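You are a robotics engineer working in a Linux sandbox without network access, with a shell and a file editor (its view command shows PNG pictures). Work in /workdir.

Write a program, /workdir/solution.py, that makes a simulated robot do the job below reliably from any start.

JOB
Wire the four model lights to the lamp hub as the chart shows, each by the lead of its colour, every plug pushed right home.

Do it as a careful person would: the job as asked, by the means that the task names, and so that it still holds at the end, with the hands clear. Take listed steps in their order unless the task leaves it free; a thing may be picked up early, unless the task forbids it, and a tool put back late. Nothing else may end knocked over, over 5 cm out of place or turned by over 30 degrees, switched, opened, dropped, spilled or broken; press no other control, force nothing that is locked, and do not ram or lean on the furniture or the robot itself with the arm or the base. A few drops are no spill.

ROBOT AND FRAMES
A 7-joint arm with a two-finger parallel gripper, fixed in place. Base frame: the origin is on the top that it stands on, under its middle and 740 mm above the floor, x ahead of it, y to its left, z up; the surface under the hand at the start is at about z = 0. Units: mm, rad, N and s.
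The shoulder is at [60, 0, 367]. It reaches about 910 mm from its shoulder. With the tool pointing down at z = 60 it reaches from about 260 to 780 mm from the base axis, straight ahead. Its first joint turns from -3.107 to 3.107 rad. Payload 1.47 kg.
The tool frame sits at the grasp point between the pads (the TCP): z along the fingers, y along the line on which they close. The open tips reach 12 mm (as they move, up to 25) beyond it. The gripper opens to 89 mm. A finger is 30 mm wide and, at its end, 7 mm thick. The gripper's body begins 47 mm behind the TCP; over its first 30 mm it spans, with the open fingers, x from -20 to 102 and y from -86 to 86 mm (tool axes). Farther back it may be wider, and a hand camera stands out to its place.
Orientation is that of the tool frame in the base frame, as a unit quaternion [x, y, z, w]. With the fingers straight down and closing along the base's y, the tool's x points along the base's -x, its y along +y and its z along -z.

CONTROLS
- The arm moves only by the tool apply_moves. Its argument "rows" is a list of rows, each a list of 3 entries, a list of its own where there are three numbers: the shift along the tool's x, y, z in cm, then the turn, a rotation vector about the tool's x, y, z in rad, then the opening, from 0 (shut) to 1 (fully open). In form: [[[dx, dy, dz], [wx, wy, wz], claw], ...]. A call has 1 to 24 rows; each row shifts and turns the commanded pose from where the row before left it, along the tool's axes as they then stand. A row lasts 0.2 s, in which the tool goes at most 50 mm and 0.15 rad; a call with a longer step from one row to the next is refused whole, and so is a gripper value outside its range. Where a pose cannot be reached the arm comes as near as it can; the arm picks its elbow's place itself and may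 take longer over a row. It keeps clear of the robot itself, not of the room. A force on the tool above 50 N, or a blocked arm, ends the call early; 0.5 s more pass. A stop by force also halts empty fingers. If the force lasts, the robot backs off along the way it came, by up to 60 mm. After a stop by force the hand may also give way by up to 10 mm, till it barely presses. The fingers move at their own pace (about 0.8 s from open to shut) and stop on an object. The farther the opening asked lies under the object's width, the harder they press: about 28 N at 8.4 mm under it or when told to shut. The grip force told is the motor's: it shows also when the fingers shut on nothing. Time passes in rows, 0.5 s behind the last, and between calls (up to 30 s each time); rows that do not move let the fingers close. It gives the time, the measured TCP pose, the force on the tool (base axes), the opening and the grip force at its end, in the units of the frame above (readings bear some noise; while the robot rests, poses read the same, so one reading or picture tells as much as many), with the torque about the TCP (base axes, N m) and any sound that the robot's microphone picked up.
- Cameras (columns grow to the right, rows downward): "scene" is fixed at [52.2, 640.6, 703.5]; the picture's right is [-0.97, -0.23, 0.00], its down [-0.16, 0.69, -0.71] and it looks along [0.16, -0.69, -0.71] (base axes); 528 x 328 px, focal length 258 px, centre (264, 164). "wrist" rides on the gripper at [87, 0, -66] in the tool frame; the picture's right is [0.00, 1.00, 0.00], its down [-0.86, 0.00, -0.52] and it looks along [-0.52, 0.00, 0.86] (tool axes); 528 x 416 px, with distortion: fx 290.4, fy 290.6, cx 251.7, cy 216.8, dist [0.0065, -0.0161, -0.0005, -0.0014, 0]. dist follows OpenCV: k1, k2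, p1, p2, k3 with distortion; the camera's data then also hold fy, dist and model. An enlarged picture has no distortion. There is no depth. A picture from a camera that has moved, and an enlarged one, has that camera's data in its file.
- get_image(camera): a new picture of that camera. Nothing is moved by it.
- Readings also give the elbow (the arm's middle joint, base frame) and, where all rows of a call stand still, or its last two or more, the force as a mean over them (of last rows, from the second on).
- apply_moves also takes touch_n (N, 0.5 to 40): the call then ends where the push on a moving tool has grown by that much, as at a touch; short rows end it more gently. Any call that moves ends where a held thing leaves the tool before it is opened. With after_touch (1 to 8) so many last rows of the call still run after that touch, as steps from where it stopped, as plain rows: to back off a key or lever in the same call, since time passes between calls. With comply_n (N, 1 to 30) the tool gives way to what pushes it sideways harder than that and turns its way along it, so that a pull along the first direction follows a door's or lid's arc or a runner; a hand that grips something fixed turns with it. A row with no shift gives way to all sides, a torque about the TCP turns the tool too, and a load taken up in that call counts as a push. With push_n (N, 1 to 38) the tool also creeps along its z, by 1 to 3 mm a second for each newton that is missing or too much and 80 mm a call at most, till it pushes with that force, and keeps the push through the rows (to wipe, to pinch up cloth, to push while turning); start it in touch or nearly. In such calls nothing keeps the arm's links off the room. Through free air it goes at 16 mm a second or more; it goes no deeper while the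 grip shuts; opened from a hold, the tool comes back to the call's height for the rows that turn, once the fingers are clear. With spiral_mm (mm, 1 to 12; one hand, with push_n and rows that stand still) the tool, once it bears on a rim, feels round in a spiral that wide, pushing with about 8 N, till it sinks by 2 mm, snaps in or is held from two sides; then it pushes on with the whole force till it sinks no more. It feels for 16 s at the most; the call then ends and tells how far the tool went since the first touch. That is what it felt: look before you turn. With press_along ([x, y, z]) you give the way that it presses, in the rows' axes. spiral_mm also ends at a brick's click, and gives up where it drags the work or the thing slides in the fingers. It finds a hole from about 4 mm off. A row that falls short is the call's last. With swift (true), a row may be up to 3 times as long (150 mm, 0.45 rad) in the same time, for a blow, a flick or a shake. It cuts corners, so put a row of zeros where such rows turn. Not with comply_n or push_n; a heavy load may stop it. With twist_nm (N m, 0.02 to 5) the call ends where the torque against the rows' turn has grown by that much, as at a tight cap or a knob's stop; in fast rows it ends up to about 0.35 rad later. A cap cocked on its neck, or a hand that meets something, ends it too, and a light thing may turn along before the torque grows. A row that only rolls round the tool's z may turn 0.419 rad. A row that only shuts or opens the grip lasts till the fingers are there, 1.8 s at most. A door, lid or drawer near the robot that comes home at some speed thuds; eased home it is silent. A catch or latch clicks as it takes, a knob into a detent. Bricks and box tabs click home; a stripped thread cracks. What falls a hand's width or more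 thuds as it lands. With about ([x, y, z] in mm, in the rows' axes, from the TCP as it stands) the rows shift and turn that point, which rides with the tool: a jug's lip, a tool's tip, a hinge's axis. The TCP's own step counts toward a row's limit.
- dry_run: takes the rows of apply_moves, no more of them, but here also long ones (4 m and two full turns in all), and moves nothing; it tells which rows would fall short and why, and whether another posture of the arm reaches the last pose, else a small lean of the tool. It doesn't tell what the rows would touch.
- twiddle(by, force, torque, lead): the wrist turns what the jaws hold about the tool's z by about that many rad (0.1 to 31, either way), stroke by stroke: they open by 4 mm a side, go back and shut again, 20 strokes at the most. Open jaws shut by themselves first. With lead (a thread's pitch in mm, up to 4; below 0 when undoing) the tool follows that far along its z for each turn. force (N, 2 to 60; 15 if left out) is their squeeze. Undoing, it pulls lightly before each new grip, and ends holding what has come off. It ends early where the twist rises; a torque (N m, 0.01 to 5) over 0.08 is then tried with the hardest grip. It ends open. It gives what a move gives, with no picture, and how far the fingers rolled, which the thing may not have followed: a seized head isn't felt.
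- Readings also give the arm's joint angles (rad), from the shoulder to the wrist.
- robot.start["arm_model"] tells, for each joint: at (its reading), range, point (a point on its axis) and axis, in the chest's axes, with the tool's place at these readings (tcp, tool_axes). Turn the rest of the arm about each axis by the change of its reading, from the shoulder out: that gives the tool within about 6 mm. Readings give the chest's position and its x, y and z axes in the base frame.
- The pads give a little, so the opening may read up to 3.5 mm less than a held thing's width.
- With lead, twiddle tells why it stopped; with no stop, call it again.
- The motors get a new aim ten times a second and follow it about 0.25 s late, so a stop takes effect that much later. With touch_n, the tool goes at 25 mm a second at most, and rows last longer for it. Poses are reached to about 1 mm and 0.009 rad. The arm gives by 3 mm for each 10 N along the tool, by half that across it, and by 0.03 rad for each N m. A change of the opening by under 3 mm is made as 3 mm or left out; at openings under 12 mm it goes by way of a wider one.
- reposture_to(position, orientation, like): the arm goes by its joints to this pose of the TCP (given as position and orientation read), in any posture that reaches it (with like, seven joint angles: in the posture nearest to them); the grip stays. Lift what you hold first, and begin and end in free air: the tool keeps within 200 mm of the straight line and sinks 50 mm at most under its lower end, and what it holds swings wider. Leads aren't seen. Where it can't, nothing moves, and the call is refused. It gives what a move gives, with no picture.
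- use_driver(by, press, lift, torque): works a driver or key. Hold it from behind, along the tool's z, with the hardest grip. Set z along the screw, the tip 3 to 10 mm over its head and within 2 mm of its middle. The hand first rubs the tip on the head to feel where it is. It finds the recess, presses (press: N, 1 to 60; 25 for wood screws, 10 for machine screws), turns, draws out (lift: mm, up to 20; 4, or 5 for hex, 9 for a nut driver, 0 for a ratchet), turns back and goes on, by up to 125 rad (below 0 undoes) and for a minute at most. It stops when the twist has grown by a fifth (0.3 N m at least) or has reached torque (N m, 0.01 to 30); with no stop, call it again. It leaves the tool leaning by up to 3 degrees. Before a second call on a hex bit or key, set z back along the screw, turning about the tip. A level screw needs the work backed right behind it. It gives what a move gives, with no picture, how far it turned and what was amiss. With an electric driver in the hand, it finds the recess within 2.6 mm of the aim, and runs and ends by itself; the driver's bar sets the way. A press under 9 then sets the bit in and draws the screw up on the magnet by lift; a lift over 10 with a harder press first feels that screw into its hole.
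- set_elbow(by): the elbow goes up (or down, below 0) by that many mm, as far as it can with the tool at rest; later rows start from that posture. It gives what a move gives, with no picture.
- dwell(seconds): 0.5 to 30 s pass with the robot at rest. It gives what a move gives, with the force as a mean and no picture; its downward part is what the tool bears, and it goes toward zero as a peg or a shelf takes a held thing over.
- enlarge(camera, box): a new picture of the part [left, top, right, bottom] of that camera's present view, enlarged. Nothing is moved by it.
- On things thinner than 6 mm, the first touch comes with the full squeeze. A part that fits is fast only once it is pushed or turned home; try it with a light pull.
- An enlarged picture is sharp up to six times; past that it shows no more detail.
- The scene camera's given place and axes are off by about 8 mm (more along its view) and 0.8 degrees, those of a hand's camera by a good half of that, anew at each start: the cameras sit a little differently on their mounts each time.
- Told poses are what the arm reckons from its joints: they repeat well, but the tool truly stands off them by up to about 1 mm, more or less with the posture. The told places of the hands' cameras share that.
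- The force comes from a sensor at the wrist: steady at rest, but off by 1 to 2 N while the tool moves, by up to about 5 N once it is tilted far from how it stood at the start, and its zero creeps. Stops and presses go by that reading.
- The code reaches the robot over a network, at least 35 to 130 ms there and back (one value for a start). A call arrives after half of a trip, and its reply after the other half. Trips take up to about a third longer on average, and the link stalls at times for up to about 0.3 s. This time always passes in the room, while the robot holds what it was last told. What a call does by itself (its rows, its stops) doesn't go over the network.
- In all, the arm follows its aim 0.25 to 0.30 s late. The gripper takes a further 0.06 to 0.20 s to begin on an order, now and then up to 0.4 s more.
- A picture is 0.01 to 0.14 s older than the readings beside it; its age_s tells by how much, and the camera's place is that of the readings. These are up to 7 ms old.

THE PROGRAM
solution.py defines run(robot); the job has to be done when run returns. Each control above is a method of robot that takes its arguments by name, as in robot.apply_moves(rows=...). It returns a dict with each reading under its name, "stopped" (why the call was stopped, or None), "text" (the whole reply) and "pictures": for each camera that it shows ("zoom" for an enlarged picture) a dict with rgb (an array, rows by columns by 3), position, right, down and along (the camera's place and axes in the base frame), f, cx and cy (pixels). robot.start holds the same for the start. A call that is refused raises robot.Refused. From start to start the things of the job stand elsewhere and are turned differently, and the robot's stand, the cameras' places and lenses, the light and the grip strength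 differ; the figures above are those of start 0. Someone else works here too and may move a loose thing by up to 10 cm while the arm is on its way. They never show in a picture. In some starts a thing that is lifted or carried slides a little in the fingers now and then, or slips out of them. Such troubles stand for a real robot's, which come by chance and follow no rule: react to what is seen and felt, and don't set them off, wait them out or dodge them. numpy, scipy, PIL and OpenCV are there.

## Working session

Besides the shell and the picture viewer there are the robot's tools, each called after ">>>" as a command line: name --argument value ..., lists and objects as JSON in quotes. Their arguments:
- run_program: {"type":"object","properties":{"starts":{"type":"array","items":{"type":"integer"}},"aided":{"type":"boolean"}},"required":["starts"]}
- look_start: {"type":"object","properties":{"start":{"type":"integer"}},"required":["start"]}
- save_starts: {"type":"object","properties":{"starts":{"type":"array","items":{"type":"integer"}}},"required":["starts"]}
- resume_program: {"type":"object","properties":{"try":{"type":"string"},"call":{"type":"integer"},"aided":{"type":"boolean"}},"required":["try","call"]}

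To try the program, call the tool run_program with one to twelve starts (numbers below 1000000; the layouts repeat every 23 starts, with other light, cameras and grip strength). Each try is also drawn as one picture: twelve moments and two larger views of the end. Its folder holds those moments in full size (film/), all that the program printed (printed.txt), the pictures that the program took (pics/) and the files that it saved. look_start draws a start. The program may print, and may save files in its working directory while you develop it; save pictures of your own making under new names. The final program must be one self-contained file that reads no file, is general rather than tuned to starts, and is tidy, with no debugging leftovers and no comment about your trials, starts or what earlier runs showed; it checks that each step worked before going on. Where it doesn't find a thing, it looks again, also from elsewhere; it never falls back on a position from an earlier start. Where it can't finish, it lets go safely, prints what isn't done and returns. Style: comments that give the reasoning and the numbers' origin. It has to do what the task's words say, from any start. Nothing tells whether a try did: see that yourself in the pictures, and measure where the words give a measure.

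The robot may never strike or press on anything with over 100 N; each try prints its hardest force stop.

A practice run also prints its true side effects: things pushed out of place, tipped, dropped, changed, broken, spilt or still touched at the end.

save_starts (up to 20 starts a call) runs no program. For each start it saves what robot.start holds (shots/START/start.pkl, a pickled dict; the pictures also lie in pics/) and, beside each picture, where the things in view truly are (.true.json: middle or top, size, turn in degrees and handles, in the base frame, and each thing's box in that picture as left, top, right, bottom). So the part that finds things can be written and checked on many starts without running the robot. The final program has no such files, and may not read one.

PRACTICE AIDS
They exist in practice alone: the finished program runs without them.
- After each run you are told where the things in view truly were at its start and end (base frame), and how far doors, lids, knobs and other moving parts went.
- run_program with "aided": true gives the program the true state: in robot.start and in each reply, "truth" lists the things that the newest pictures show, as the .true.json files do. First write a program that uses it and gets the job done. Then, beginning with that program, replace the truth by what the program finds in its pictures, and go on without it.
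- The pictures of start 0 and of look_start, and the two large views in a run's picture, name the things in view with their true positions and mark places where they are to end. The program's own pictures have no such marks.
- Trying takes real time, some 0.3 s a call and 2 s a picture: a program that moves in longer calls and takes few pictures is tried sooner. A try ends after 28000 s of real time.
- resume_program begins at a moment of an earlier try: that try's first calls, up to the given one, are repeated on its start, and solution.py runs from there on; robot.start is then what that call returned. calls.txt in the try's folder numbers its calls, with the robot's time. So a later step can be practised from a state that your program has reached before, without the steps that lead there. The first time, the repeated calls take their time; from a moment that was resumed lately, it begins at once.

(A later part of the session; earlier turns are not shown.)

```bash
cd /workdir && cat -n src/i_job.py | sed -n 1,300p
```

```text
     1	# --------------------------------------------------------------------------
     2	# The job
     3	# --------------------------------------------------------------------------
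     4	
     5	STRADDLE = 24.0      # the opening for going over a plug
     6	PUSH = 26.0          # a plug begins to slide in the fingers at about 27 N
     7	LEDGE_PUSH = 40.0    # more than the stiffest plug takes, and short of the robot's stop at 50 N
     8	GIVE = 0.6           # mm that the arm and the pads yield for each newton
     9	LYING_THERE = (0.5, 15, 15, 1, 0.005)    # a fit's spread for a plug whose height and lean are known
    10	RIGID = (0.05, 3, 10, 0.005, 0.002)      # ... and for one whose distance and lean are known
    11	# Places for a grip from above, behind the plug's front, with their costs: from the whole body to the boot or pin alone.
    12	GRIPS = {13: 0.0, 3: 0.3, 24: 0.3, -7: 0.8, 34: 0.8, 43: 1.8, -17: 2.2}
    13	
    14	# A plug on the table: its pose, whether the hand can lean over it untouched, and its grips from above, the best first.
    15	Loose = collections.namedtuple("Loose", "plug free grips")
    16	
    17	
    18	def high_view(arm, target, yaw, lean):
    19	    """A pose at the safe height from which the camera looks at the target."""
    20	    near, far = (arm.viewpoint(target, distance, yaw, lean) for distance in (0, 1))
    21	    return arm.viewpoint(target, (HIGH - near[2]) / (far[2] - near[2]), yaw, lean)
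    22	
    23	
    24	def find_row(arm):
    25	    """Look down on the table from several places until the hub and the lights beside it are seen."""
    26	    for azimuth, radius in ((20, 500), (0, 450), (50, 500), (-30, 500), (85, 450), (-65, 450)):
    27	        try:
    28	            arm.fly(arm.viewpoint(radius * heading(azimuth * DEG), 600, (azimuth + 90) * DEG, CAMERA_TILT))
    29	        except Trouble:
    30	            continue
    31	        picture = arm.look()
    32	        arm.gains = grey_gains(picture.data["rgb"])
    33	        picture = Picture(picture.data, arm.mount, arm.gains)
    34	        ports = find_ports(picture)
    35	        if ports is not None:
    36	            square = np.cross(unit(ports[-1] - ports[0]), UP)
    37	            counts = [len(find_lights(picture, side * square)) for side in (1, -1)]
    38	            if counts[0] != counts[1]:
    39	                yield ports.mean(0), square if counts[0] > counts[1] else -square
    40	
    41	
    42	def survey(arm, hub, front):
    43	    """Measure the sockets and the camera's mounting, and read the chart.
    44	    Gives the bench, and for each port its lead's hue and the number of its light's socket."""
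    45	    yaw, right = bearing(front), np.cross(UP, front)
    46	    arm.fly(high_view(arm, hub + 20 * front, yaw, CAMERA_TILT))
    47	    pictures = [arm.look()]
    48	    ports, lights = find_ports(pictures[0]), find_lights(pictures[0], front)
    49	    if ports is None or len(lights) != len(ports):
    50	        raise Trouble("not all the sockets are in view")
    51	    sockets = np.array([*sorted(ports, key=right.dot), *sorted(lights, key=right.dot)])
    52	    labels = [arm.look(socket + 10 * front, 45) for socket in sockets[4:]]
    53	    # Turns about two axes tell the camera's offset from the sockets' places, and near views its offset in depth.
    54	    for turn, lean in ((0, 0), (50, 20), (0, -15), (-90, 5), (180, 31), (180, 55)):
    55	        pose = high_view(arm, hub, yaw + turn * DEG, lean * DEG)
    56	        if len(arm.chain.postures(pose)):
    57	            arm.fly(pose)
    58	            pictures.append(arm.look())
    59	            near = arm.viewpoint(hub, 200, *pose[3:])
    60	            if lean < 10 and arm.can_follow([near]):
    61	                arm.go(near)
    62	                pictures.append(arm.look())
    63	    arm.mount, sockets = calibrate(pictures + labels, sockets, arm.mount)
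    64	    bench = Bench(sockets, heading(bearing(sockets[3] - sockets[0]) - np.pi / 2))
    65	    names = [label_print(picture, socket, bench.front) for picture, socket in zip(labels, sockets[4:])]
    66	    arm.fly(arm.viewpoint(bench.spot(0, -170, 220), 430, yaw, -14 * DEG))
    67	    hues, lights = read_chart(arm.look(bench.spot(np.array([-330, 330]), -160, 130)), bench.hub, bench.front, names)
    68	    return bench, hues, 4 + lights
    69	
    70	
    71	class Hand:
    72	    """Takes, moves and inserts single plugs."""
    73	
    74	    def __init__(self, arm, bench, hues):
    75	        self.arm, self.bench, self.hues = arm, bench, hues
    76	        self.aim_error = 0.0      # along the camera's view, as felt at the last sockets
    77	        self.way_back = []        # poses that lead a held plug back to where it lay
    78	
    79	    def holding(self):
    80	        return self.arm.opening == 0 and self.arm.width > 4
    81	
    82	    def carry(self, *waypoints):
    83	        """Move a held plug, slowly enough to stop if its cord catches."""
    84	        for pose in waypoints:
    85	            self.way_back.append(self.arm.pose)
    86	            self.arm.go(pose, step=25, touch_n=8)
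    87	            if not self.holding():
    88	                raise Trouble("the plug slipped out of the fingers")
    89	
    90	    def withdraw(self):
    91	        """Part the fingers, draw back along them and rise toward the open middle of the table."""
    92	        arm = self.arm
    93	        arm.grip(STRADDLE)
    94	        back = shifted(arm.pose, -30 * arm.axes[:, 2] + 10 * UP)
    95	        high = np.r_[at_height((back[:3] + self.bench.spot(0, 100)) / 2, HIGH), back[3], back[4] / 2]
    96	        with contextlib.suppress(Trouble):
    97	            arm.go(back, step=15)
    98	            arm.go(shifted(back, 70 * UP), high)
    99	
   100	    def give_up(self):
   101	        """Put a held plug back where it lay, and get clear."""
   102	        arm = self.arm
   103	        if self.holding():
   104	            for pose in [*self.way_back[:0:-1], shifted(self.way_back[0], 10 * UP)]:
   105	                with contextlib.suppress(Trouble):
   106	                    arm.move(pose, step=25)
   107	            with contextlib.suppress(Trouble):
   108	                arm.move(self.way_back[0], step=2, touch_n=3)
   109	        if arm.tcp[2] < HIGH - 5:
   110	            self.withdraw()
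   111	
   112	    # ---- from the table
   113	
   114	    def approach(self, hue, plug, posture, flip, near_pose):
   115	        """Come down on a plug and measure it from two places; `near_pose` gives the second from its pose.
   116	        Gives the plug and the share of its outline that was seen."""
   117	        arm, bench, views = self.arm, self.bench, []
   118	        arm.grip(STRADDLE)
   119	        arm.fly(high_over(beside(bench, plug, flip)), posture)
   120	        for place in (lambda plug: beside(bench, plug, flip), near_pose):
   121	            arm.go(place(plug))
   122	            picture = arm.look(middle_of(plug), 45)
   123	            # Someone may have moved the lead while the arm was on its way.
   124	            found = [p for p in spot_plugs(picture, hue, self.hues, middle_of(plug), 55) if abs(wrapped(p[3] - plug[3])) < 0.5]
   125	            if not found:
   126	                raise Trouble("the plug is no longer where it was")
   127	            guess = min(found, key=lambda p: np.linalg.norm(p[:2] - plug[:2]))
   128	            guess[3] = plug[3] + wrapped(guess[3] - plug[3])
   129	            plug, _ = fit_plug(picture, hue, guess, LYING_THERE)
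   130	            views.append((picture, middle_of(plug)))
   131	        # A plug whose cord rests on something is tilted.  From the side that looks like a turn; from above it does not.
   132	        tilted, _ = fit_plug(views[0][0], hue, plug_at(views[0][1], *plug[3:]), (0.5, 15, 15, 0.002, 0.3))
   133	        crossing = least_squares(lambda place: np.concatenate(
   134	            [(view.project(place) - view.project(middle)) * view.scale(place) for view, middle in views]), middle_of(plug)).x
   135	        plug, share = fit_plug(picture, hue, plug_at(crossing, plug[3], tilted[4]), LYING_THERE)
   136	        log("found", plug[:3].round(1), np.degrees(plug[3:]).round(1), round(share, 2), round(_, 2))
   137	        return plug, share
   138	
   139	    def on_table(self, plug, within):
   140	        return abs(plug[2] - self.bench.table - PLUG_HALF) < within and -30 * DEG < plug[4] - LYING < 12 * DEG
   141	
   142	    def flat(self, plug):
   143	        return np.array([*plug[:2], self.bench.table + PLUG_HALF, plug[3], LYING])
   144	
   145	    def move_plug(self, hue, plug, back, posture, flip, goal):
   146	        """Take a plug from above, that far behind its front, and set it down in another pose."""
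   147	        arm = self.arm
   148	        plug, share = self.approach(hue, plug, posture, flip, lambda p: shifted(from_above(p, flip), 70 * UP))
   149	        if share < 0.25 or not -5 < plug[2] < 80:
   150	            raise Trouble("the plug is not clearly seen")
   151	        grasp = from_above(np.r_[self.flat(plug)[:4], plug[4]] if self.on_table(plug, 5) else plug, flip, back)
   152	        arm.move(shifted(grasp, 40 * UP), shifted(grasp, 15 * UP), step=8, touch_n=4)
   153	        if arm.reply["stopped"] or not arm.move(grasp, step=3, touch_n=4) and arm.tcp[2] > grasp[2] + 3:
   154	            raise Trouble("a finger came down on something")
   155	        arm.grip(0)
   156	        self.way_back = [arm.pose]
   157	        if not 4 < arm.width < 14.5:      # the pin, the boot or the body, and no cord beside it
   158	            raise Trouble(f"the fingers shut to {arm.width:.1f} mm, not on a plug")
   159	        down = from_above(goal, flip, back)
   160	        self.carry(*way_to_move(self.bench, arm.pose, down))
   161	        self.way_back = [down]
   162	        arm.move(shifted(down, -3 * UP), step=2, touch_n=2)
   163	        self.withdraw()
   164	
   165	    def take(self, hue, plug, posture, lean):
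   166	        """Grip a lying plug with the hand leaning over it; gives the hold."""
   167	        arm = self.arm
   168	        plug, share = self.approach(hue, plug, posture, 0, lambda p: leaning_over(p, lean, 41))
   169	        if share < 0.5 or not self.on_table(plug, 4.5):
   170	            raise Trouble("the plug is not seen to lie on the table")
   171	        lean = min(lean, plug[4] - 22 * DEG)      # a plug whose tail is up needs less
   172	        if not arm.move(leaning_over(self.flat(plug), lean, 18), leaning_over(self.flat(plug), lean, 6),
   173	                        step=8, touch_n=4):
   174	            raise Trouble("a finger came down on something")
   175	        # The table, felt with the heel, tells the plug's distance better than a picture does.
   176	        if arm.move(leaning_over(self.flat(plug), lean, -4), step=0.8, touch_n=2):
   177	            raise Trouble("the table was not felt")
   178	        table = (arm.tcp + arm.axes @ HEEL)[2]
   179	        if table > self.bench.table + 2.6:      # the heel stands on a cord, and can grip above it
   180	            table -= 2 * CORD_RADIUS
   181	        arm.go(shifted(arm.pose, 1.0 * UP))
   182	        arm.grip(0)
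   183	        self.way_back = [arm.pose]
   184	        if not 10.5 < arm.width < 14.5:
   185	            raise Trouble(f"the fingers shut to {arm.width:.1f} mm, not on a plug")
   186	        # The fingers have centred the plug; it may have slid along between them.
   187	        middle = arm.tcp + (plug[:3] - arm.tcp) @ heading(arm.yaw) * heading(arm.yaw)
   188	        tilt = (plug[4] - LYING) * (abs(plug[4] - LYING) > 3 * DEG)      # less is within the error of the views
   189	        guess = np.r_[middle[:2], table + PLUG_HALF + max(BODY_LENGTH * np.sin(tilt), 0), arm.yaw, LYING + tilt]
   190	        picture = arm.look(middle_of(guess), 28)
   191	        plug, share = max((fit_plug(picture, hue, shifted(guess, slide * heading(arm.yaw)), RIGID)
   192	                           for slide in (0, -5, 5)), key=lambda fit: fit[1])
   193	        hold = hold_of(arm.pose, plug)
   194	        log("hold", round(table, 1), arm.width, (tool_axes(guess).T @ (plug[:3] - guess[:3])).round(1), hold[0].round(1), np.degrees(hold[1]).round(1), round(share, 2))
   195	        if share < 0.5 or not well_held(hold):
   196	            raise Trouble("the plug is badly held")
   197	        return hold
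   198	
   199	    # ---- into the socket
   200	
   201	    def sight(self, hue, number, hold, yaw):
   202	        """Come down toward a socket, measuring it and the held plug with the same camera pose,
   203	        so that the arm's and the camera's errors drop out.  Gives the socket, the hold, and the
   204	        hues of the cords that lie on the socket; those that only pass in front of it shift with the view."""
   205	        arm, socket, sightings, covers = self.arm, self.bench.sockets[number], [], []
   206	        for height in (80, 45, 20):
   207	            self.carry(pose_with(hold[0], socket + height * UP, yaw, -hold[1]))
   208	            held = np.r_[arm.tcp + arm.axes @ hold[0], arm.yaw, arm.pose[4] + hold[1]]
   209	            picture = arm.look(socket, 20) if height > 20 else arm.look([socket, along_plug(held, -32)], 12)
   210	            pixel = socket_pixel(picture, socket, number < 4, 6)
   211	            if pixel is not None:
   212	                sightings.append((picture, pixel))
   213	            covers.append(cords_on(picture, socket, 8, self.hues))
   214	        # The survey, good to a millimetre or two, stands in for views that a cord spoils.
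   215	        found = least_squares(lambda place: np.concatenate(
   216	            [(p.project(place) - pixel) / p.scale(place) / 0.15 for p, pixel in sightings] + [place - socket]), socket).x
   217	        plug, share = fit_plug(picture, hue, held, RIGID)
   218	        log("sight", (found - socket).round(1), len(sightings), (tool_axes(held).T @ (plug[:3] - held[:3])).round(1), round(share, 2))
   219	        if share < 0.4 or abs(plug[2] - held[2]) > 1.5:      # it has slid in the fingers
   220	            plug, share = fit_plug(picture, hue, held, (0.5, 1, 5, 0.01, 0.03), (8, 4, 2.5, 1.5, 1))
   221	            log("SLID", (tool_axes(held).T @ (plug[:3] - held[:3])).round(1), np.degrees(plug[4]).round(1), round(share, 2))
   222	        hold = hold_of(arm.pose, plug)
   223	        if share < 0.35 or not well_held(hold):
   224	            raise Trouble("the plug has shifted in the fingers")
   225	        log("covers", np.array(covers).T.round(2).tolist()) if np.max(covers) > 0.05 else None
   226	        return found, hold, [other for other, cover in zip(self.hues, np.min(covers[1:], 0)) if cover > 0.1]
   227	
   228	    def sweep(self, socket, hold, yaw):
   229	        """With the pin, push a cord off a socket and over the front edge."""
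   230	        first, last = (socket + (PIN_LENGTH + 1.2) * UP + reach * self.bench.front for reach in (-12, 55))
   231	        self.carry(*(pose_with(hold[0], place, yaw, -hold[1])
   232	                     for place in (socket + 60 * UP, first + 50 * UP, first, last, last + 60 * UP)))
   233	
   234	    def brush(self, port, backward):
   235	        """With the shut fingers, push the cords that lie over a port off the hub, whose edge then holds them."""
   236	        arm, front = self.arm, self.bench.front
   237	        first, last = (pose_with(TIP_MIDDLE, port + 1.2 * UP + reach * front, bearing(front), 0)
   238	                       for reach in ((60, -55) if backward else (-30, 65)))
   239	        arm.grip(0)
   240	        arm.fly(high_over(first))
   241	        arm.go(shifted(first, 70 * UP))
   242	        arm.move(first, last, step=10, touch_n=4)
   243	        arm.go(shifted(arm.pose, 100 * UP), step=15)
   244	
   245	    def press(self, socket, travel, most):
   246	        """Push straight down until a plug snaps home, `travel` mm from here, with at most about `most` N.
   247	        Gives whether the pin is in the hole, and whether it snapped.
   248	
   249	        Under load the arm gives sideways, by half as much as upward, and would jam the pin:
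   250	        so every step also steers against the side force and the tilt.
   251	        A stiff plug is also twisted to and fro, which eases its friction."""
   252	        arm, trace = self.arm, []
   253	        rest, start, straight = arm.force, arm.tcp, arm.axes
   254	        force, shifts, tilts = np.zeros((3, 3))
   255	        twist, stalls, aim, touched, snapped, entered = 0.0, 0, travel, None, False, True
   256	        for _ in range(45):
   257	            turn = (np.copysign(4 * DEG, -twist) - twist) * (force[2] > 16 and not snapped) * UP
   258	            shift = (GIVE * at_height(force, 0) * (force[2] > 1.5) + np.cross(turn, arm.tcp - socket)
   259	                     - min(2, GIVE * (most - force[2])) * UP)
   260	            tilt = 0.7 * rotation_vector(straight @ arm.axes.T)
   261	            arm.nudge(shift, tilt + turn)
   262	            if arm.reply["stopped"]:      # the robot has backed off by itself
   263	                return entered, snapped or "snap" in arm.reply["text"]
   264	            shifts, tilts, twist = shifts + shift, tilts + tilt, twist + turn[2]
   265	            straight = Rotation.from_rotvec(turn).as_matrix() @ straight
   266	            force, gap = arm.force - rest, travel + (arm.tcp - start)[2]
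   267	            stalls += force[2] > most - 3 or gap - GIVE * force[2] > aim - 0.3
   268	            aim = min(aim, gap - GIVE * force[2])
   269	            trace.append("%.1f:%.0f/%.0f%s" % (gap, force[2], np.hypot(*force[:2]), "S" * ("snap" in arm.reply["text"])))
   270	            if touched is None and force[2] > 2:
   271	                touched = gap
   272	            if force[2] > 13 and gap > PIN_LENGTH - 2 and touched - gap < 1.3:
   273	                entered = False
   274	            if not entered or snapped and (force[2] > 15 or gap < 0) or stalls > 7 or gap < -5:
   275	                break
   276	            snapped |= "snap" in arm.reply["text"]      # one more step follows the snap
   277	        log("press", *trace)
   278	        snapped |= "snap" in arm.reply["text"]
   279	        # Unload, or the arm would jump when the fingers part.
   280	        limit = GIVE * np.abs(force) + 2
   281	        arm.nudge(np.clip(arm.tcp - start - shifts, -limit, limit), np.clip(-tilts, -0.08, 0.08))
   282	        return entered, snapped
   283	
   284	    def bring(self, hue, number, errand, hold):
   285	        """Bring a held plug over a socket on which no cord lies; gives the socket, the hold and the yaw."""
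   286	        arm, bench = self.arm, self.bench
   287	        costs, _, yaws = plan_insertion(arm.chain, bench, arm.joints[None], arm.pose, hold, errand)
   288	        yaws = yaws[costs < UNSAFE]
   289	        for yaw in yaws[:6]:
   290	            way = way_to_socket(bench, arm.pose, hold, errand, yaw)
   291	            if arm.can_follow(way):
   292	                break
   293	            log("dry run refused", np.degrees(yaw).round())
   294	        else:
   295	            raise Trouble("no safe way to the socket was found")
   296	        log("insert", costs[0].round(2), np.degrees([arm.yaw, yaw, bearing(errand.other - errand.socket)]).round())
   297	        self.carry(*way[:-1])
   298	        for _ in range(3):
   299	            socket, hold, cords = self.sight(hue, number, hold, yaw)
   300	            if not cords:
```

```bash
cd /workdir && cat -n src/i_job.py | sed -n 300,530p; cat dev/dbg.py; cat dev/lg.sh
```

```text
   300	            if not cords:
   301	                return socket, hold, yaw
   302	            # The plug's own cord hangs down behind it, and swings aside when the hand turns.
   303	            yaws = [other for other in yaws if 25 * DEG < abs(other - yaw) < np.pi]
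   304	            if cords == [hue] and yaws:
   305	                self.carry(pose_with(hold[0], socket + CARRY * UP, yaw, -hold[1]))
   306	                yaw = yaws[0]
   307	            else:
   308	                self.sweep(socket, hold, yaw)
   309	            log("CORD", cords, np.degrees(yaw).round())
   310	        raise Trouble("a cord lies on the socket")
   311	
   312	    def insert(self, socket, hold, yaw):
   313	        """Push a held plug into the socket under it; gives whether it snapped."""
   314	        arm = self.arm
   315	        # The hole takes the round pin from 1.3 mm off, and the picture is least sure along its view.
   316	        for along, across in ((0, 0), (1.6, 0), (-1.6, 0), (3.2, 0), (-3.2, 0), (0.8, 1.5), (0.8, -1.5),
   317	                              (-0.8, 1.5), (-0.8, -1.5), (4.8, 0), (-4.8, 0)):
   318	            aim = socket + (self.aim_error + along) * heading(yaw) + across * heading(yaw + np.pi / 2)
   319	            hover = pose_with(hold[0], aim + (PIN_LENGTH + 2.5) * UP, yaw, -hold[1])
   320	            arm.go(shifted(arm.pose, max(hover[2] - arm.tcp[2], 0) * UP), hover, step=8)
   321	            arm.go(hover)
   322	            entered, snapped = self.press(socket, PIN_LENGTH + 2.5, PUSH)
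   323	            if entered:
   324	                self.aim_error += 0.6 * along
   325	                return snapped
   326	        raise Trouble("the pin did not find the hole")
   327	
   328	    def see_home(self, hue, socket, hold, snapped):
   329	        """Let go of a plug in a socket and look whether it is right home; if not, push it there.
   330	        One that snapped and yet stands high has a cord caught under it, and is pulled out again."""
   331	        arm = self.arm
   332	        yaw, lean = arm.pose[3:]
   333	        away = shifted(arm.pose, -45 * arm.axes[:, 2])
   334	        for attempt in range(5):
   335	            arm.grip(STRADDLE)
   336	            arm.move(away, step=15)
   337	            picture = arm.look(socket + 15 * UP, 28)
   338	            plug, share = max((fit_plug(picture, hue, np.r_[socket + gap * UP, yaw, 0], (0.3, 2, 10, 0.1, 0.03))
   339	                               for gap in (0, 4.5)), key=lambda fit: fit[1])
   340	            gap = plug[2] - socket[2]
   341	            log("seated", (plug[:3] - socket).round(1), round(share, 2), snapped)
   342	            if share < 0.5 and not snapped:
   343	                raise Trouble("the plug does not stand in the socket")
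   344	            if gap < 1.2 or snapped and (gap < 1.8 or share < 0.55):
   345	                return
   346	            if attempt in (2, 3) and not snapped:
   347	                # Flat on the ledge round the boot, the tips can push harder than a grip holds.
   348	                ledge = pose_with(TIP_MIDDLE, plug[:3] + (BODY_LENGTH + 3) * UP, yaw, 0)
   349	                arm.go(shifted(ledge, 20 * (UP + heading(yaw))), ledge, step=10, touch_n=4)
   350	                arm.grip(2 * BOOT_RADII[0] + 0.5)
   351	                _, snapped = self.press(socket, min(gap, PIN_LENGTH - 5) + 3, LEDGE_PUSH)
   352	                continue
   353	            # A plug that was held aslant jams; let go of, it stands straight, and can be gripped anew.
   354	            arm.go(pose_with(hold[0], plug[:3] + (TOE_CLEAR - toe_height(hold)) * UP, yaw, lean), step=10, touch_n=5)
   355	            arm.grip(0)
   356	            if attempt == 4 or snapped and attempt:
   357	                break
   358	            snapped |= self.press(socket, gap, PUSH)[1]
   359	        arm.move(shifted(arm.pose, 30 * UP), step=3)
   360	        raise Trouble("the plug would not go home")
   361	
   362	
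   363	class Wiring:
   364	    """Keeps track of the eight ends, and finds a plug for each."""
   365	
   366	    def __init__(self, arm, bench, hues, lights):
   367	        self.arm, self.bench, self.hues, self.lights = arm, bench, hues, lights
   368	        self.hand = Hand(arm, bench, hues)
   369	        self.standing = bench.standing
   370	        self.home = set()      # the sockets in which a plug was seen to be right home
   371	        # One lead is finished before the next is begun, so that the loose one lies on top of the others;
   372	        # the inner lights go first, so that no finished lead lies over a light's empty socket.
   373	        leads = np.argsort(np.linalg.norm(bench.sockets[lights] - bench.hub, axis=1))
   374	        self.ends = [(lead, number) for lead in leads for number in (lead, lights[lead])]
   375	
   376	    def views(self, ahead):
   377	        """Pictures of the table from high up: from the middle, and as long as more are asked for, from the sides."""
   378	        arm, bench = self.arm, self.bench
   379	        arm.grip(FULL_OPENING)
   380	        for across, shift, turn in ((0, 0, 0), (0, -90, 0), (150, 0, -60), (-150, 0, 60), (0, -90, 180)):
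   381	            try:
   382	                arm.fly(high_view(arm, bench.spot(across, ahead + shift, SOCKET_Z),
   383	                                  bearing(bench.front) + turn * DEG, CAMERA_TILT))
   384	            except Trouble:
   385	                continue
   386	            yield arm.look()
   387	
   388	    def loose_plugs(self, picture, lead):
   389	        """The lying plugs of a lead, each confirmed in an enlarged picture."""
   390	        bench, hue, found = self.bench, self.hues[lead], []
   391	        wanted = sum(n not in self.standing for n in (lead, self.lights[lead]))
   392	        for guess in spot_plugs(picture, hue, self.hues, bench.spot(0, 100, PLUG_HALF), 450):
   393	            middle = middle_of(guess)
   394	            seated = any(np.linalg.norm(np.cross(unit(middle - picture.eye), bench.sockets[n] + 15 * UP - picture.eye)) < 16
   395	                         for n in self.standing)
   396	            if seated or bench.ahead(middle) < -CHART_BEHIND or len(found) == wanted:
   397	                continue
   398	            close = self.arm.look(middle, 55)
   399	            raised = picture.on_plane(picture.project(middle), middle + SOCKET_Z * UP)
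   400	            if bench.on_base(raised):      # it has been dragged on to the hub or a light
   401	                guess = shifted(guess, raised - middle)
   402	            plug, share = fit_plug(close, hue, guess, (3, 15, 15, 1, 0.1))
   403	            if share > 0.5:
   404	                crowding = np.array([self.crowding(close, plug, lead, back) for back in GRIPS])
   405	                room = np.array([bench.hand_clearance(from_above(plug, 0, back)[None])[0] for back in GRIPS])
   406	                costs = list(GRIPS.values()) + 20 * crowding + risk_cost(shortfall(room, 8))
   407	                grips = [back for cost, back in sorted(zip(costs, GRIPS)) if cost < UNSAFE]
   408	                found.append(Loose(plug, self.crowding(close, plug, lead, 24) < 0.02, grips))
   409	                log("loose", plug[:3].round(), np.degrees(plug[3:]).round(), round(share, 2), found[-1].free, costs.round(1))
   410	        return found
   411	
   412	    def crowding(self, picture, plug, lead, back):
   413	        """The share of the fingers' place, that far behind a plug's front, on which other things of a lead lie."""
   414	        place = plane_grid(along_plug(plug, -back) - 3 * UP, 16, 21, 1, heading(plug[3]), heading(plug[3] + np.pi / 2))
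   415	        colours = picture.sample(picture.project(place))
   416	        layers = [lead_layer(colours, hue) > 0.15 for hue in self.hues]
   417	        layers[lead][7:-7] = False      # the plug itself, seen from aslant
   418	        return np.any(layers, 0).mean()
   419	
   420	    def litter(self, picture, plug, lead):
   421	        """Points of the table covered by leads, except for the end that is about to be moved."""
   422	        grid = plane_grid(self.bench.spot(0, 130, 3), 420, 130, 2, self.bench.right, self.bench.front)
   423	        points = [self.bench.sockets]
   424	        for n, hue in enumerate(self.hues):
   425	            covered = grid[picture.sample(picture.project(grid), lead_layer(picture.rgb, hue)) > 0.08]
   426	            if n == lead:
   427	                covered = covered[np.linalg.norm(covered - along_plug(plug, -45), axis=1) > 60]
   428	            points.append(covered)
   429	        return np.vstack(points)
   430	
   431	    def fetch(self, lead, number, attempt):
   432	        """Get a plug of the lead into the hand; gives the errand and the hold.
   433	        Every other attempt moves the plug first, each time by another grip."""
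   434	        chain, bench, hand, hue = self.arm.chain, self.bench, self.hand, self.hues[lead]
   435	        tether = [bench.sockets[n] for n in (lead, self.lights[lead]) if n in self.standing]
   436	        for moves in range(4):
   437	            for picture in self.views(110):
   438	                found = self.loose_plugs(picture, lead)
   439	                if found:
   440	                    break
   441	            else:
   442	                raise Trouble("no loose plug of the lead is in view")
   443	            # The end near the row goes first: left for later, the cord would push it against the hub.
   444	            found.sort(key=lambda loose: bench.ahead(loose.plug) + 100 * (not loose.free) + 1000 * (not loose.grips))
   445	            if attempt // 2 % 2:
   446	                found.reverse()
   447	            errands = [Errand(bench.sockets[number], (tether or [loose.plug[:3]])[0], bool(tether)) for loose in found[::-1]]
   448	            plans = [(*plan_taking(chain, bench, hand.flat(loose.plug), errand), loose.plug, errand)
   449	                     for loose, errand in zip(found[:moves + 1], errands) if loose.free or moves > 1]
   450	            cost, posture, lean, plug, errand = min(plans, key=lambda plan: plan[0], default=(UNSAFE,) * 5)
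   451	            log("plan", np.array([p[0] for p in plans]).round(1), round(lean / DEG) if cost < UNSAFE else None)
   452	            if cost < 6 + 2 * moves and (moves or attempt % 2 == 0):
   453	                return errand, hand.take(hue, hand.flat(plug), posture, lean)
   454	            plug, _, grips = found[0]
   455	            if not grips:
   456	                raise Trouble("the fingers have no room beside the plug")
   457	            back = grips[attempt // 2 % len(grips)]
   458	            hand.move_plug(hue, plug, back, *plan_moving(chain, bench, plug, back, self.litter(picture, plug, lead), errands[0]))
   459	        raise Trouble("the plug does not stay where the hand can lean over it")
   460	
   461	    def clear_port(self, port):
   462	        """If cords lie over a port, brush them away: a wired lead's to the back, a loose one's to the front."""
   463	        socket = self.bench.sockets[port]
   464	        for _ in itertools.islice(self.views(40), 1):
   465	            covers = cords_on(self.arm.look(socket, 25), socket, 12, self.hues)
   466	            log("port", covers.round(2)) if covers.max() > 0 else None
   467	            wired = [lead in self.standing and light in self.standing for lead, light in enumerate(self.lights)]
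   468	            if covers.max() > 0.04:
   469	                self.hand.brush(socket, covers[wired].any())
   470	
   471	    def plug_in(self, lead, number, attempt):
   472	        hand, hue = self.hand, self.hues[lead]
   473	        if number == lead:
   474	            self.clear_port(number)
   475	        socket, hold, yaw = hand.bring(hue, number, *self.fetch(lead, number, attempt))
   476	        snapped = hand.insert(socket, hold, yaw)
   477	        self.standing.add(number)
   478	        hand.see_home(hue, socket, hold, snapped)
   479	        self.home.add(number)
   480	        hand.withdraw()
   481	
   482	    def check(self):
   483	        """Forget the sockets in which no view shows a plug of the right colour."""
   484	        unseen = set(self.standing)
   485	        for picture in self.views(20):
   486	            for lead, number in self.ends:
   487	                body = self.bench.sockets[number] + plane_grid(15 * UP, 3, 8, 1, self.bench.right, UP)
   488	                seen = np.mean(lead_layer(picture.sample(picture.project(body)), self.hues[lead]) > 0.15)
   489	                log("check", number, round(seen, 2))
   490	                if seen > 0.5:
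   491	                    unseen.discard(number)
   492	            if not unseen:
   493	                return
   494	        self.standing -= unseen
   495	        self.home -= unseen
   496	
   497	    def wire(self):
   498	        """Gives the ends that are not done.  One that fails four times waits till the others are out of its way."""
   499	        for first in (0, 4, 8):
   500	            for (lead, number), attempt in itertools.product(self.ends, range(first, first + 4)):
   501	                if number not in self.standing:
   502	                    checkpoint(self, lead, number)
   503	                    try:
   504	                        self.plug_in(lead, number, attempt)
   505	                    except (Trouble, self.arm.robot.Refused) as trouble:
   506	                        log("TROUBLE", lead, number, trouble)
   507	                        self.arm.look()
   508	                        self.hand.give_up()
   509	                        if number in self.standing:
   510	                            self.check()
   511	            self.check()
   512	            if len(self.standing) == len(self.ends):
   513	                break
   514	        return [end for end in self.ends if end[1] not in self.home]
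   515	
   516	
   517	def run(robot):
   518	    arm = Arm(robot)
   519	    for hub, front in find_row(arm):
   520	        try:
   521	            bench, hues, lights = survey(arm, hub, front)
   522	        except Trouble as trouble:
   523	            print(f"Looking again: {trouble}.")
   524	            continue
   525	        save(arm, bench, hues, lights)
   526	        for lead, number in Wiring(arm, bench, hues, lights).wire():
   527	            print(f"Not done: the lead of port {lead + 1} is not home in {'the hub' if number == lead else 'its light'}.")
   528	        return
   529	    print("Not done: nothing is wired, as the hub, the lights and the chart were not all made out.")


import pickle
_LOG = open("log.txt", "w")
_CALLS = [0]
def log(*a):
    print(f"[{_CALLS[0]}]", *a, file=_LOG, flush=True)
    if a[0] in ("TROUBLE",): print(" ".join(map(str,a))[:90])
def extra(reply):
    return [l for l in reply['text'].split('\n') if not l.startswith(('time','position','orient','ft_f','moment','gripper_w','grasp_f','joint','elbow','chest'))]
def save(arm, bench, hues, lights):
    pickle.dump((arm.mount, arm.gains, bench.sockets, bench.front, hues, lights), open('cal.pkl', 'wb'))
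    log("cal", arm.mount[:3].round(1), bench.hub.round(1), np.round(hues), lights)
np.set_printoptions(precision=2, suppress=True, linewidth=200)
class _Counted:
    def __init__(s, r): s._r = r
    def __getattr__(s, k):
        v = getattr(s._r, k)
        if k in ('start', 'Refused') or not callable(v): return v
        def f(**kw):
            _CALLS[0] += 1
            return v(**kw)
        return f
_run = run
def run(robot):
    _run(_Counted(robot))
_PICS = []
_look = Arm.look
def look(self, *a, **k):
    p = _look(self, *a, **k); p.data['n'] = len(_PICS); _PICS.append(_CALLS[0]); return p
Arm.look = look
_fit = fit_plug
_FITS = open('fits.pkl', 'wb')
def fit_plug(picture, hue, guess, spread, *a, **k):
    r = _fit(picture, hue, guess, spread, *a, **k)
    import sys
    pickle.dump(dict(call=_CALLS[0], pics=[picture.data['n']], hue=hue, guess=guess, spread=spread, result=r, who=sys._getframe(1).f_code.co_name), _FITS); _FITS.flush()
    return r
def checkpoint(w, lead, number):
    log("==", lead, number)
    pickle.dump((w.arm.mount, w.arm.gains, w.bench.sockets, w.bench.front, w.hues, w.lights, set(w.standing), w.hand.aim_error, w.arm.opening), open(f'state_{_CALLS[0]}.pkl', 'wb'))
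_run0 = run
def run(robot):
    pickle.dump({k: v for k, v in robot.start.items() if k != 'pictures'}, open('start.pkl', 'wb'))
    _run0(robot)
# lg.sh run [pattern-to-drop]
for d in runs/$1*; do echo "#### $d"; grep -v "check\|${2:-zzzz}" $d/log.txt | sed -E 's/\.0\b//g; s/([0-9])\. /\1 /g; s/([0-9])\.\]/\1]/g; s/  */ /g; s/\[ /[/g' | awk '{ if ($2=="press") { printf "%s press n=%d", $1, NF-2; for(i=(NF>6?NF-3:3);i<=NF;i++) printf " %s",$i; print "" } else print }' | cut -c1-130 | head -${3:-120}; done
```

```bash
cd /workdir && cat src/d_sockets.py src/e_chart.py src/f_plugs.py
```

```text
# --------------------------------------------------------------------------
# The sockets, and the camera's mounting
# --------------------------------------------------------------------------

def socket_score(flat, step, on_hub):
    """How much each place of a flattened picture looks like the middle of a socket:
    a pale ring on the black hub, or a dark disc on a light's wood."""
    span = np.arange(-round(13 / step), round(13 / step) + 1) * step
    radius = np.hypot(*np.meshgrid(span, span))
    pattern = (radius < SOCKET_RADIUS) & (radius > 3.2) if on_hub else radius > SOCKET_RADIUS
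    pattern = cv2.GaussianBlur(pattern.astype(np.float32), (0, 0), 1 / step)
    red = flat[..., 0] - cv2.GaussianBlur(flat[..., 0], (0, 0), 10 / step)     # the glossy hub mirrors lamps
    red = cv2.copyMakeBorder(red, *[len(span) // 2] * 4, cv2.BORDER_REPLICATE)
    return cv2.matchTemplate(red, pattern, cv2.TM_CCOEFF_NORMED)


def whole_view(picture, height, step):
    """A picture taken straight down, flattened on a level plane: grid and colours."""
    reach = (picture.eye[2] - height) * np.array(picture.rgb.shape[1::-1]) / 2 / picture.f
    middle = picture.on_plane(np.array(picture.rgb.shape[1::-1]) / 2, height * UP)
    right = heading(bearing(picture.axes[:, 0]))
    grid = plane_grid(middle, *reach, step, right, np.cross(right, UP))
    return grid, picture.flatten(grid, step)


def find_ports(picture):
    """Four rings in a row, one pitch apart; None if there are none."""
    step = 1.5
    grid, flat = whole_view(picture, SOCKET_Z, step)
    score = socket_score(flat, step, True) * (hue_saturation_value(flat)[1] < 0.4)
    near = cv2.dilate(score, np.ones((3, 3), np.uint8))
    best, ports = 0.7, None
    for ends in itertools.combinations(peaks(score, 0.6, 6), 2):
        if abs(np.linalg.norm(np.subtract(*ends)) * step - 3 * PORT_PITCH) < 8:
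            cells = tuple(np.round(np.linspace(*ends, 4)).astype(int).T)
            if near[cells].min() > best:
                best, ports = near[cells].min(), grid[cells]
    return ports


def find_lights(picture, front):
    """Sockets that lie in wood and have a white label in front."""
    step = 1.5
    grid, flat = whole_view(picture, SOCKET_Z, step)
    hue, saturation, value = hue_saturation_value(flat)
    wood = (hue > 20) & (hue < 50) & (saturation > 0.25)
    score = socket_score(flat, step, False) * (ring_mean(wood, 13 / step, 18 / step) > 0.6)
    sockets = []
    for cell in peaks(score, 0.85, 10):
        label = plane_grid(grid[cell] + LABEL_AHEAD * front, 28, 8, 2, np.cross(UP, front), front)
        _, paleness, brightness = hue_saturation_value(picture.sample(picture.project(label)))
        white = (paleness < 0.25) & (brightness > 0.7 * np.median(value[wood]))
        if (white.mean(0) > 0.3).mean() > 0.75:
            sockets.append(grid[cell])
    return sockets


def socket_pixel(picture, socket, on_hub, reach):
    """Where a picture shows a socket's middle, sought within `reach` mm; None if it is hidden."""
    if not picture.inside(picture.project(socket), 14 * picture.scale(socket)):
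        return None
    step = 0.5
    grid = plane_grid(socket, reach + 13, reach + 13, step)
    score = socket_score(picture.flatten(grid, step), step, on_hub)
    score[np.linalg.norm(grid - socket, axis=-1) > reach] = 0
    if score.max() < 0.55:
        return None
    middle = grid[np.unravel_index(score.argmax(), score.shape)]
    # Fit a circle to the rim; a cord or a shadow may spoil part of it.
    spokes, radii = heading(np.arange(72) * 5 * DEG), SOCKET_RADIUS + np.arange(-2.5, 2.5, 0.1)
    red = picture.sample(picture.project(middle + spokes[:, None] * radii[:, None]))[..., 0]
    slope = np.gradient(cv2.GaussianBlur(red, (0, 0), 2, sigmaY=0.01), axis=1) * (-1 if on_hub else 1)
    weight = np.clip(slope - 0.6 * slope.max(1, keepdims=True), 0, None) + 1e-9
    rim = weight @ radii / weight.sum(1)
    fit = least_squares(lambda x: rim - x[2] - spokes[:, :2] @ x[:2], [0, 0, SOCKET_RADIUS],
                        loss="cauchy", f_scale=0.2)
    if np.mean(np.abs(fit.fun) < 0.5) < 0.6:
        return None
    return picture.project(middle + [*fit.x[:2], 0])


def calibrate(pictures, sockets, mount):
    """Fit the camera's mounting and the sockets' places (hub first) to all the views."""
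    for reach in (17, 17, 5):      # under half the pitch, so that no port is taken for its neighbour
        sightings = [(picture, n, socket_pixel(picture, socket, n < 4, reach))
                     for picture in pictures for n, socket in enumerate(sockets)]
        sightings = [s for s in sightings if s[2] is not None]

        def unpack(x):
            for picture in pictures:
                picture.remount(x[:6])
            return np.column_stack([x[7:].reshape(-1, 2), np.full(len(sockets), x[6])])

        def misses(x):
            places = unpack(x)
            seen = [(picture.project(places[n]) - pixel) / picture.scale(places[n])
                    for picture, n, pixel in sightings]
            return np.concatenate([*seen, x[:3] / 50, x[3:6] * 10, (places - sockets).ravel() / 200])

        fit = least_squares(misses, np.r_[mount, sockets[0, 2], sockets[:, :2].ravel()],
                            loss="soft_l1", f_scale=0.4, x_scale="jac")
        mount, sockets = fit.x[:6], unpack(fit.x)
    counts = np.bincount([n for _, n, _ in sightings], minlength=len(sockets))
    if counts.min() < 1 or counts[:4].min() < 3 or np.median(np.abs(fit.fun[:2 * len(sightings)])) > 0.8:
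        raise Trouble("the views of the sockets do not agree")
    return mount, sockets


# --------------------------------------------------------------------------
# The chart: each row has a port's number, a bar in the lead's colour and a
# light's name.  Rows and ports are both numbered in reading order.
# --------------------------------------------------------------------------

def label_print(picture, socket, front):
    """The name on a light's label, cut to its letters."""
    flat = picture.flatten(plane_grid(socket + LABEL_AHEAD * front, 36.5, 8, 0.25, np.cross(UP, front), front), 0.25)
    _, saturation, value = hue_saturation_value(flat)
    ink = (value < 0.5 * np.percentile(value, 80)) & (saturation < 0.4)
    if ink.sum() < 200:
        raise Trouble("a label cannot be read")
    (top, left), (bottom, right) = np.percentile(np.argwhere(ink), [0.2, 99.8], axis=0).astype(int)
    return flat[max(top - 3, 0):bottom + 4, max(left - 3, 0):right + 4].mean(-1)


def likeness(word, field):
    """The best correlation of a word with a field of the chart, at any size that fits."""
    best = 0.0
    for width in np.geomspace(0.3, 1, 60) * field.shape[1]:
        for stretch in (0.8, 0.9, 1.0, 1.1, 1.25):
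            height = round(width * stretch * word.shape[0] / word.shape[1])
            if 8 <= height <= field.shape[0]:
                small = cv2.resize(word, (round(width), height), interpolation=cv2.INTER_AREA)
                best = max(best, cv2.matchTemplate(field, small, cv2.TM_CCOEFF_NORMED).max())
    return best


def read_chart(picture, hub, front, names):
    """For each port: the hue of its lead and the number of its light among `names`."""
    upward = np.cos(CHART_LEAN) * UP - np.sin(CHART_LEAN) * front
    middle = at_height(hub - CHART_BEHIND * front, 0) + 140 * upward
    flat = picture.flatten(plane_grid(middle, 400, 190, 1, np.cross(UP, front), -upward), 1)
    hue, saturation, value = hue_saturation_value(flat)
    coloured = (saturation > 0.25) & (value > 50)
    _, parts, boxes, _ = cv2.connectedComponentsWithStats(coloured.astype(np.uint8))
    long = [n for n, (_, _, w, h, _) in enumerate(boxes) if 100 < w < 240 and h < w / 4]
    bars = max(([m for m in long if abs(boxes[m, 0] - boxes[n, 0]) < 25] for n in long),
               key=len, default=[])      # the bars stand one under another
    if len(bars) != len(names):
        raise Trouble(f"the chart shows {len(bars)} bars for {len(names)} lights")
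    hues, scores = [], []
    for n in sorted(bars, key=lambda n: boxes[n, 1]):
        hues.append(np.degrees(np.angle(np.exp(1j * DEG * hue[parts == n]).mean())))
        x, y, w, h, _ = boxes[n]
        field = flat[max(y + h // 2 - w // 5, 0):y + h // 2 + w // 6, x + w:x + w + round(1.15 * w)].mean(-1)
        scores.append([likeness(name, field) for name in names])
    rows, lights = linear_sum_assignment(scores, maximize=True)
    if np.array(scores)[rows, lights].min() < 0.6:
        raise Trouble("the chart's names do not match the labels")
    return hues, lights


# --------------------------------------------------------------------------
# Plugs.  A plug's pose is given like the hand's, with z along the pin: its
# lean is 90 degrees when it lies and 0 when it stands in a socket.
# --------------------------------------------------------------------------

LYING = 90 * DEG


def along_plug(plug, distance):
    """The point on a plug's axis that far ahead of the body's front."""
    return plug[..., :3] + distance * tool_axes(plug)[..., 2]


def middle_of(plug):
    return along_plug(plug, -BODY_LENGTH / 2)


def plug_at(middle, yaw, lean):
    return pose_with([0, 0, -BODY_LENGTH / 2], middle, yaw, lean)


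def plug_parts():
    """Points whose convex hulls are the rounded body and the boot, in the plug's axes."""
    ways = np.array([unit(w) for w in itertools.product((-2, -1, 0, 1, 2), repeat=3) if any(w)])
    inner = np.array([PLUG_HALF, PLUG_HALF, BODY_LENGTH / 2]) - EDGE_RADIUS
    body = [signs * inner + EDGE_RADIUS * way - [0, 0, BODY_LENGTH / 2]
            for signs in np.array(list(itertools.product((-1, 1), repeat=3)))
            for way in ways if (way * signs >= 0).all()]
    circle = heading(np.arange(16) * np.pi / 8)
    boot = [radius * circle - (BODY_LENGTH + back) * UP for radius, back in zip(BOOT_RADII, (0, BOOT_LENGTH))]
    return np.array(body), np.vstack(boot)


PLUG_PARTS = plug_parts()


def lead_layer(rgb, lead_hue):
    """How strongly each pixel has a lead's colour: about 0.5 on a plug, 0 on anything grey.
    Wood, half saturated, is only 13 degrees of hue from yellow; a plug's shaded faces
    drift as far, but they are deeply saturated."""
    hue, saturation, value = hue_saturation_value(rgb)
    off = np.abs((hue - lead_hue + 180) % 360 - 180)
    allowed = np.interp(saturation, [0.6, 0.8], [12, 24])
    return (np.clip((allowed - off) / 6, 0, 1) * saturation * value / (value + 60)).astype(np.float32)


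def cords_on(picture, socket, reach, hues):
    """For each lead, the share of a square round a socket that it covers in a picture."""
    colours = picture.sample(picture.project(plane_grid(socket + CORD_RADIUS * UP, reach, reach, 1)))
    return np.array([np.mean(lead_layer(colours, hue) > 0.2) for hue in hues])


def plug_patterns(yaw, step):
    """Weights that ask for colour on a lying plug's boot and on one flank of its body (a cord cannot
    cover both), and for none on a narrow margin; what lies farther off does not count."""
    offsets = plane_grid(np.zeros(3), 28, 28, step)
    behind, left = -offsets @ heading(yaw) - BODY_LENGTH / 2, offsets @ heading(yaw + np.pi / 2)
    beyond = np.abs(left) - np.where(behind < 0, PLUG_HALF, np.interp(behind, [0, BOOT_LENGTH], BOOT_RADII))
    alongside = (behind > -BODY_LENGTH) & (behind < BOOT_LENGTH)
    boot, margin = alongside & (behind >= 0) & (beyond < -0.5), alongside & (np.abs(beyond - 3) < 2)
    front = (beyond < 0) & (np.abs(behind + BODY_LENGTH + 4) < 3)
    flanks = [alongside & (behind < 0) & (beyond < 0) & (side * left > 2.5) for side in (1, -1)]
    return [sum(weight * part / part.sum() for weight, part in ((0.8, flank), (0.2, boot), (-0.7, margin), (-0.3, front))
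                ).astype(np.float32) for flank in flanks]


def spot_plugs(picture, lead_hue, hues, middle, reach):
    """Rough poses of the lying plugs of one colour within `reach` of a place, the clearest first."""
    step, half = 1.25, 30
    grid = plane_grid(at_height(middle, middle[2] + 3), reach, reach, step)
    own, *others = (np.clip(picture.flatten(grid, step, lead_layer(picture.rgb, hue)) / 0.3, 0, 1)
                    for hue in sorted(hues, key=lambda hue: hue != lead_hue))
    layer = np.minimum(own + 0.45 * np.max(others, 0), 1)      # under another lead there may be either
    layer, grid = np.pad(layer, half), np.pad(grid, ((half, half), (half, half), (0, 0)), "edge")
    patterns = {yaw: plug_patterns(yaw, step) for yaw in np.arange(0, 360, 10) * DEG}
    found = []
    for row, col in peaks(np.pad(cv2.GaussianBlur(own, (0, 0), 4 / step), half), 0.45, 6)[:40]:
        patch = layer[row - half:row + half + 1, col - half:col + half + 1]
        if patch.shape != (2 * half + 1, 2 * half + 1):
            continue
        scores = {yaw: np.minimum(*(cv2.matchTemplate(patch, p, cv2.TM_CCORR) for p in pair))
                  for yaw, pair in patterns.items()}
        yaw = max(scores, key=lambda yaw: scores[yaw].max())
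        cell = np.add((row, col), np.unravel_index(scores[yaw].argmax(), scores[yaw].shape)) - len(scores[yaw]) // 2
        found.append((scores[yaw].max(), plug_at(at_height(grid[tuple(cell)], middle[2]), yaw, LYING)))
    plugs = []
    for score, plug in sorted(found, key=lambda f: -f[0]):
        if score > 0.45 and all(np.linalg.norm(middle_of(plug) - middle_of(p)) > 11 for p in plugs):
            plugs.append(plug)
    return plugs


def outline(picture, plug):
    """Points of a plug (in its own axes) that lie on its outline in a picture, with the outline's normals."""
    axes = tool_axes(plug)
    spacing = picture.scale(plug[:3])      # one point to a millimetre
    pixels = [picture.project(plug[:3] + part @ axes.T).astype(np.float32) for part in PLUG_PARTS]
    hulls = [cv2.convexHull(p, returnPoints=False).ravel() for p in pixels]
    points, normals = [], []
    for n, (part, hull) in enumerate(zip(PLUG_PARTS, hulls)):
        corners = pixels[n][hull]
        sides = np.roll(corners, -1, 0) - corners
        lengths = np.linalg.norm(sides, axis=1)
        way = np.r_[0, np.cumsum(lengths)]
        for distance in np.arange(0, way[-1], spacing):
            k = np.searchsorted(way, distance, "right") - 1
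            share = (distance - way[k]) / lengths[k]
            point = (1 - share) * part[hull[k]] + share * part[hull[(k + 1) % len(hull)]]
            place = tuple(map(float, corners[k] + share * sides[k]))
            free = cv2.pointPolygonTest(pixels[1 - n][hulls[1 - n]], place, True) < -spacing
            if free and point[2] > 1 - BODY_LENGTH - BOOT_LENGTH:
                points.append(point)
                normals.append(sides[k, ::-1] * [1, -1] / lengths[k])
    return np.array(points), np.array(normals)


def fit_plug(picture, lead_hue, guess, spread, reaches=(4, 2.5, 1.5, 1)):
    """Fit a plug's outline to the edges of its colour.  `spread` tells how far the guess may be
    off, along its own axes and in yaw and lean.  Gives the pose and the share of the outline seen."""
    layer, spread, change = lead_layer(picture.rgb, lead_hue), np.array(spread, float), np.zeros(5)

    def pose(change):
        return guess + np.r_[tool_axes(guess) @ change[:3], change[3:]]

    def pixels(change):
        plug = pose(change)
        return picture.project(plug[:3] + points @ tool_axes(plug).T)

    def misses(change):
        return ((pixels(change) - edge) * normals).sum(1) * seen / scale

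    scale = picture.scale(guess[:3])
    for reach in reaches:
        points, normals = outline(picture, pose(change))
        near, offsets = pixels(change), np.arange(-reach, reach + 0.01, 0.05) * scale
        profile = picture.sample(near[:, None] + normals[:, None] * offsets[:, None], layer)
        fall = -np.gradient(cv2.GaussianBlur(profile, (0, 0), 3, sigmaY=0.01), axis=1)
        weight = np.clip(fall - 0.6 * fall.max(1, keepdims=True), 0, None) ** 2 + 1e-12
        seen = (np.ptp(profile, axis=1) > 0.1) & (fall.max(1) > 0.002) & picture.inside(near, reach * scale)
        edge = near + normals * (weight @ offsets / weight.sum(1))[:, None]
        # The misses of neighbouring points are not independent: the guess weighs as for 0.5 mm noise.
        change = least_squares(lambda c: np.r_[soft(misses(c), reach / 5), 0.5 * c / spread], change,
                               x_scale=[1, 1, 1, 0.05, 0.05]).x
    return pose(change), np.mean(seen & (np.abs(misses(change)) < 0.6))


def soft(misses, scale):
    """Misses shrunk so that far ones, from a crossing cord or a finger, hardly count."""
    return np.sign(misses) * scale * np.sqrt(np.log1p((misses / scale) ** 2))
```

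```bash
cd /workdir && cp -r src dev/src_v4 && grep -h "seated" runs/031*/log.txt runs/028*/log.txt | grep True | sed -E 's/.*\[ *([-0-9.]+) +([-0-9.]+) +([-0-9.]+) *\] ([0-9.]+).*/\3 \4/' | sort -n | awk '{printf "%s(%s) ", $1,$2}'; echo; grep -h "port\|covers\|CORD\|TROUBLE" runs/031*/log.txt
```

```text
-1.(1.0) -0.6(1.0) -0.4(0.99) -0.4(1.0) -0.4(1.0) -0.3(0.59) -0.3(0.67) -0.3(0.95) -0.3(0.99) -0.3(1.0) -0.2(0.54) -0.2(0.6) -0.2(0.71) -0.2(0.91) -0.2(0.97) -0.2(1.0) -0.2(1.0) -0.2(1.0) -0.2(1.0) -0.1(0.71) -0.1(0.86) -0.1(0.87) -0.1(0.88) -0.1(1.0) -0.1(1.0) -0.1(1.0) -0.1(1.0) -0.1(1.0) -0.1(1.0) -0.1(1.0) -0.1(1.0) -0.(0.99) -0.(1.0) -0.(1.0) -0.(1.0) 0.(0.72) 0.(1.0) 0.(1.0) 0.(1.0) 0.(1.0) 0.(1.0) 0.(1.0) 0.1(0.66) 0.1(0.93) 0.1(0.96) 0.1(0.99) 0.1(1.0) 0.1(1.0) 0.1(1.0) 0.1(1.0) 0.1(1.0) 0.1(1.0) 0.2(0.7) 0.2(0.71) 0.2(0.91) 0.2(1.0) 0.2(1.0) 0.2(1.0) 0.2(1.0) 0.2(1.0) 0.2(1.0) 0.2(1.0) 0.2(1.0) 0.2(1.0) 0.3(0.93) 0.3(0.93) 0.3(1.0) 0.3(1.0) 0.3(1.0) 0.4(0.71) 0.4(0.87) 0.4(0.92) 0.4(0.98) 0.4(1.0) 0.4(1.0) 0.4(1.0) 0.4(1.0) 0.4(1.0) 0.5(0.97) 0.5(0.97) 0.5(1.0) 0.5(1.0) 0.5(1.0) 0.6(0.93) 0.6(0.97) 0.6(0.97) 0.6(1.0) 0.6(1.0) 0.6(1.0) 0.7(0.99) 0.7(0.99) 0.7(1.0) 0.7(1.0) 0.7(1.0) 0.8(1.0) 0.8(1.0) 0.8(1.0) 0.9(0.65) 0.9(0.95) 0.9(1.0) 0.9(1.0) 1.(1.0) 1.8(1.0) 2.4(0.83) 
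[149] covers [[0.0, 0.0, 0.0], [0.0, 0.0, 0.0], [0.0, 0.0, 0.0], [0.02, 0.09, 0.0]]
[298] covers [[0.0, 0.0, 0.0], [0.0, 0.0, 0.0], [0.0, 0.0, 0.0], [0.0, 0.06, 0.0]]
[226] covers [[0.0, 0.0, 0.0], [0.0, 0.0, 0.0], [0.0, 0.0, 0.0], [0.33, 0.33, 0.36]]
[227] CORD [np.float32(3.450091)] 420.0
[281] covers [[0.0, 0.0, 0.0], [0.0, 0.0, 0.0], [0.0, 0.0, 0.0], [0.0, 0.08, 0.06]]
[415] TROUBLE 1 1 a change of posture was refused: it found no way there; nothing moved
[196] port [0.11 0.   0.   0.  ]
[282] covers [[0.0, 0.0, 0.0], [0.0, 0.0, 0.0], [0.0, 0.0, 0.0], [0.0, 0.1, 0.08]]
[338] covers [[0.15, 0.25, 0.2], [0.0, 0.0, 0.0], [0.0, 0.0, 0.0], [0.0, 0.0, 0.0]]
[342] TROUBLE 2 2 a move was stopped in row 2: the force on the tool changed by as much as was asked
[299] covers [[0.0, 0.0, 0.0], [0.0, 0.0, 0.0], [0.0, 0.0, 0.0], [0.0, 0.09, 0.07]]
[618] TROUBLE 1 4 the arm fell short of a pose
[262] TROUBLE 3 5 no safe way to the socket was found
[320] covers [[0.0, 0.0, 0.0], [0.0, 0.0, 0.0], [0.0, 0.0, 0.0], [0.0, 0.07, 0.08]]
[557] TROUBLE 1 4 a move was stopped in row 11: the force on the tool changed by as much as was asked
[297] covers [[0.0, 0.0, 0.0], [0.0, 0.0, 0.0], [0.0, 0.0, 0.0], [0.0, 0.0, 0.09]]
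[352] TROUBLE 2 2 the plug has shifted in the fingers
[402] TROUBLE 2 2 a change of posture was refused: it found no way there; nothing moved
[416] TROUBLE 2 2 a change of posture was refused: it found no way there; nothing moved
[598] covers [[0.47, 0.0, 0.0], [0.0, 0.0, 0.0], [0.0, 0.0, 0.0], [0.0, 0.0, 0.0]]
[128] covers [[0.0, 0.0, 0.0], [0.0, 0.0, 0.0], [0.0, 0.0, 0.0], [0.0, 0.07, 0.05]]
[447] TROUBLE 1 4 the arm fell short of a pose
[513] covers [[0.0, 0.0, 0.06], [0.0, 0.0, 0.0], [0.0, 0.0, 0.0], [0.0, 0.0, 0.0]]
```

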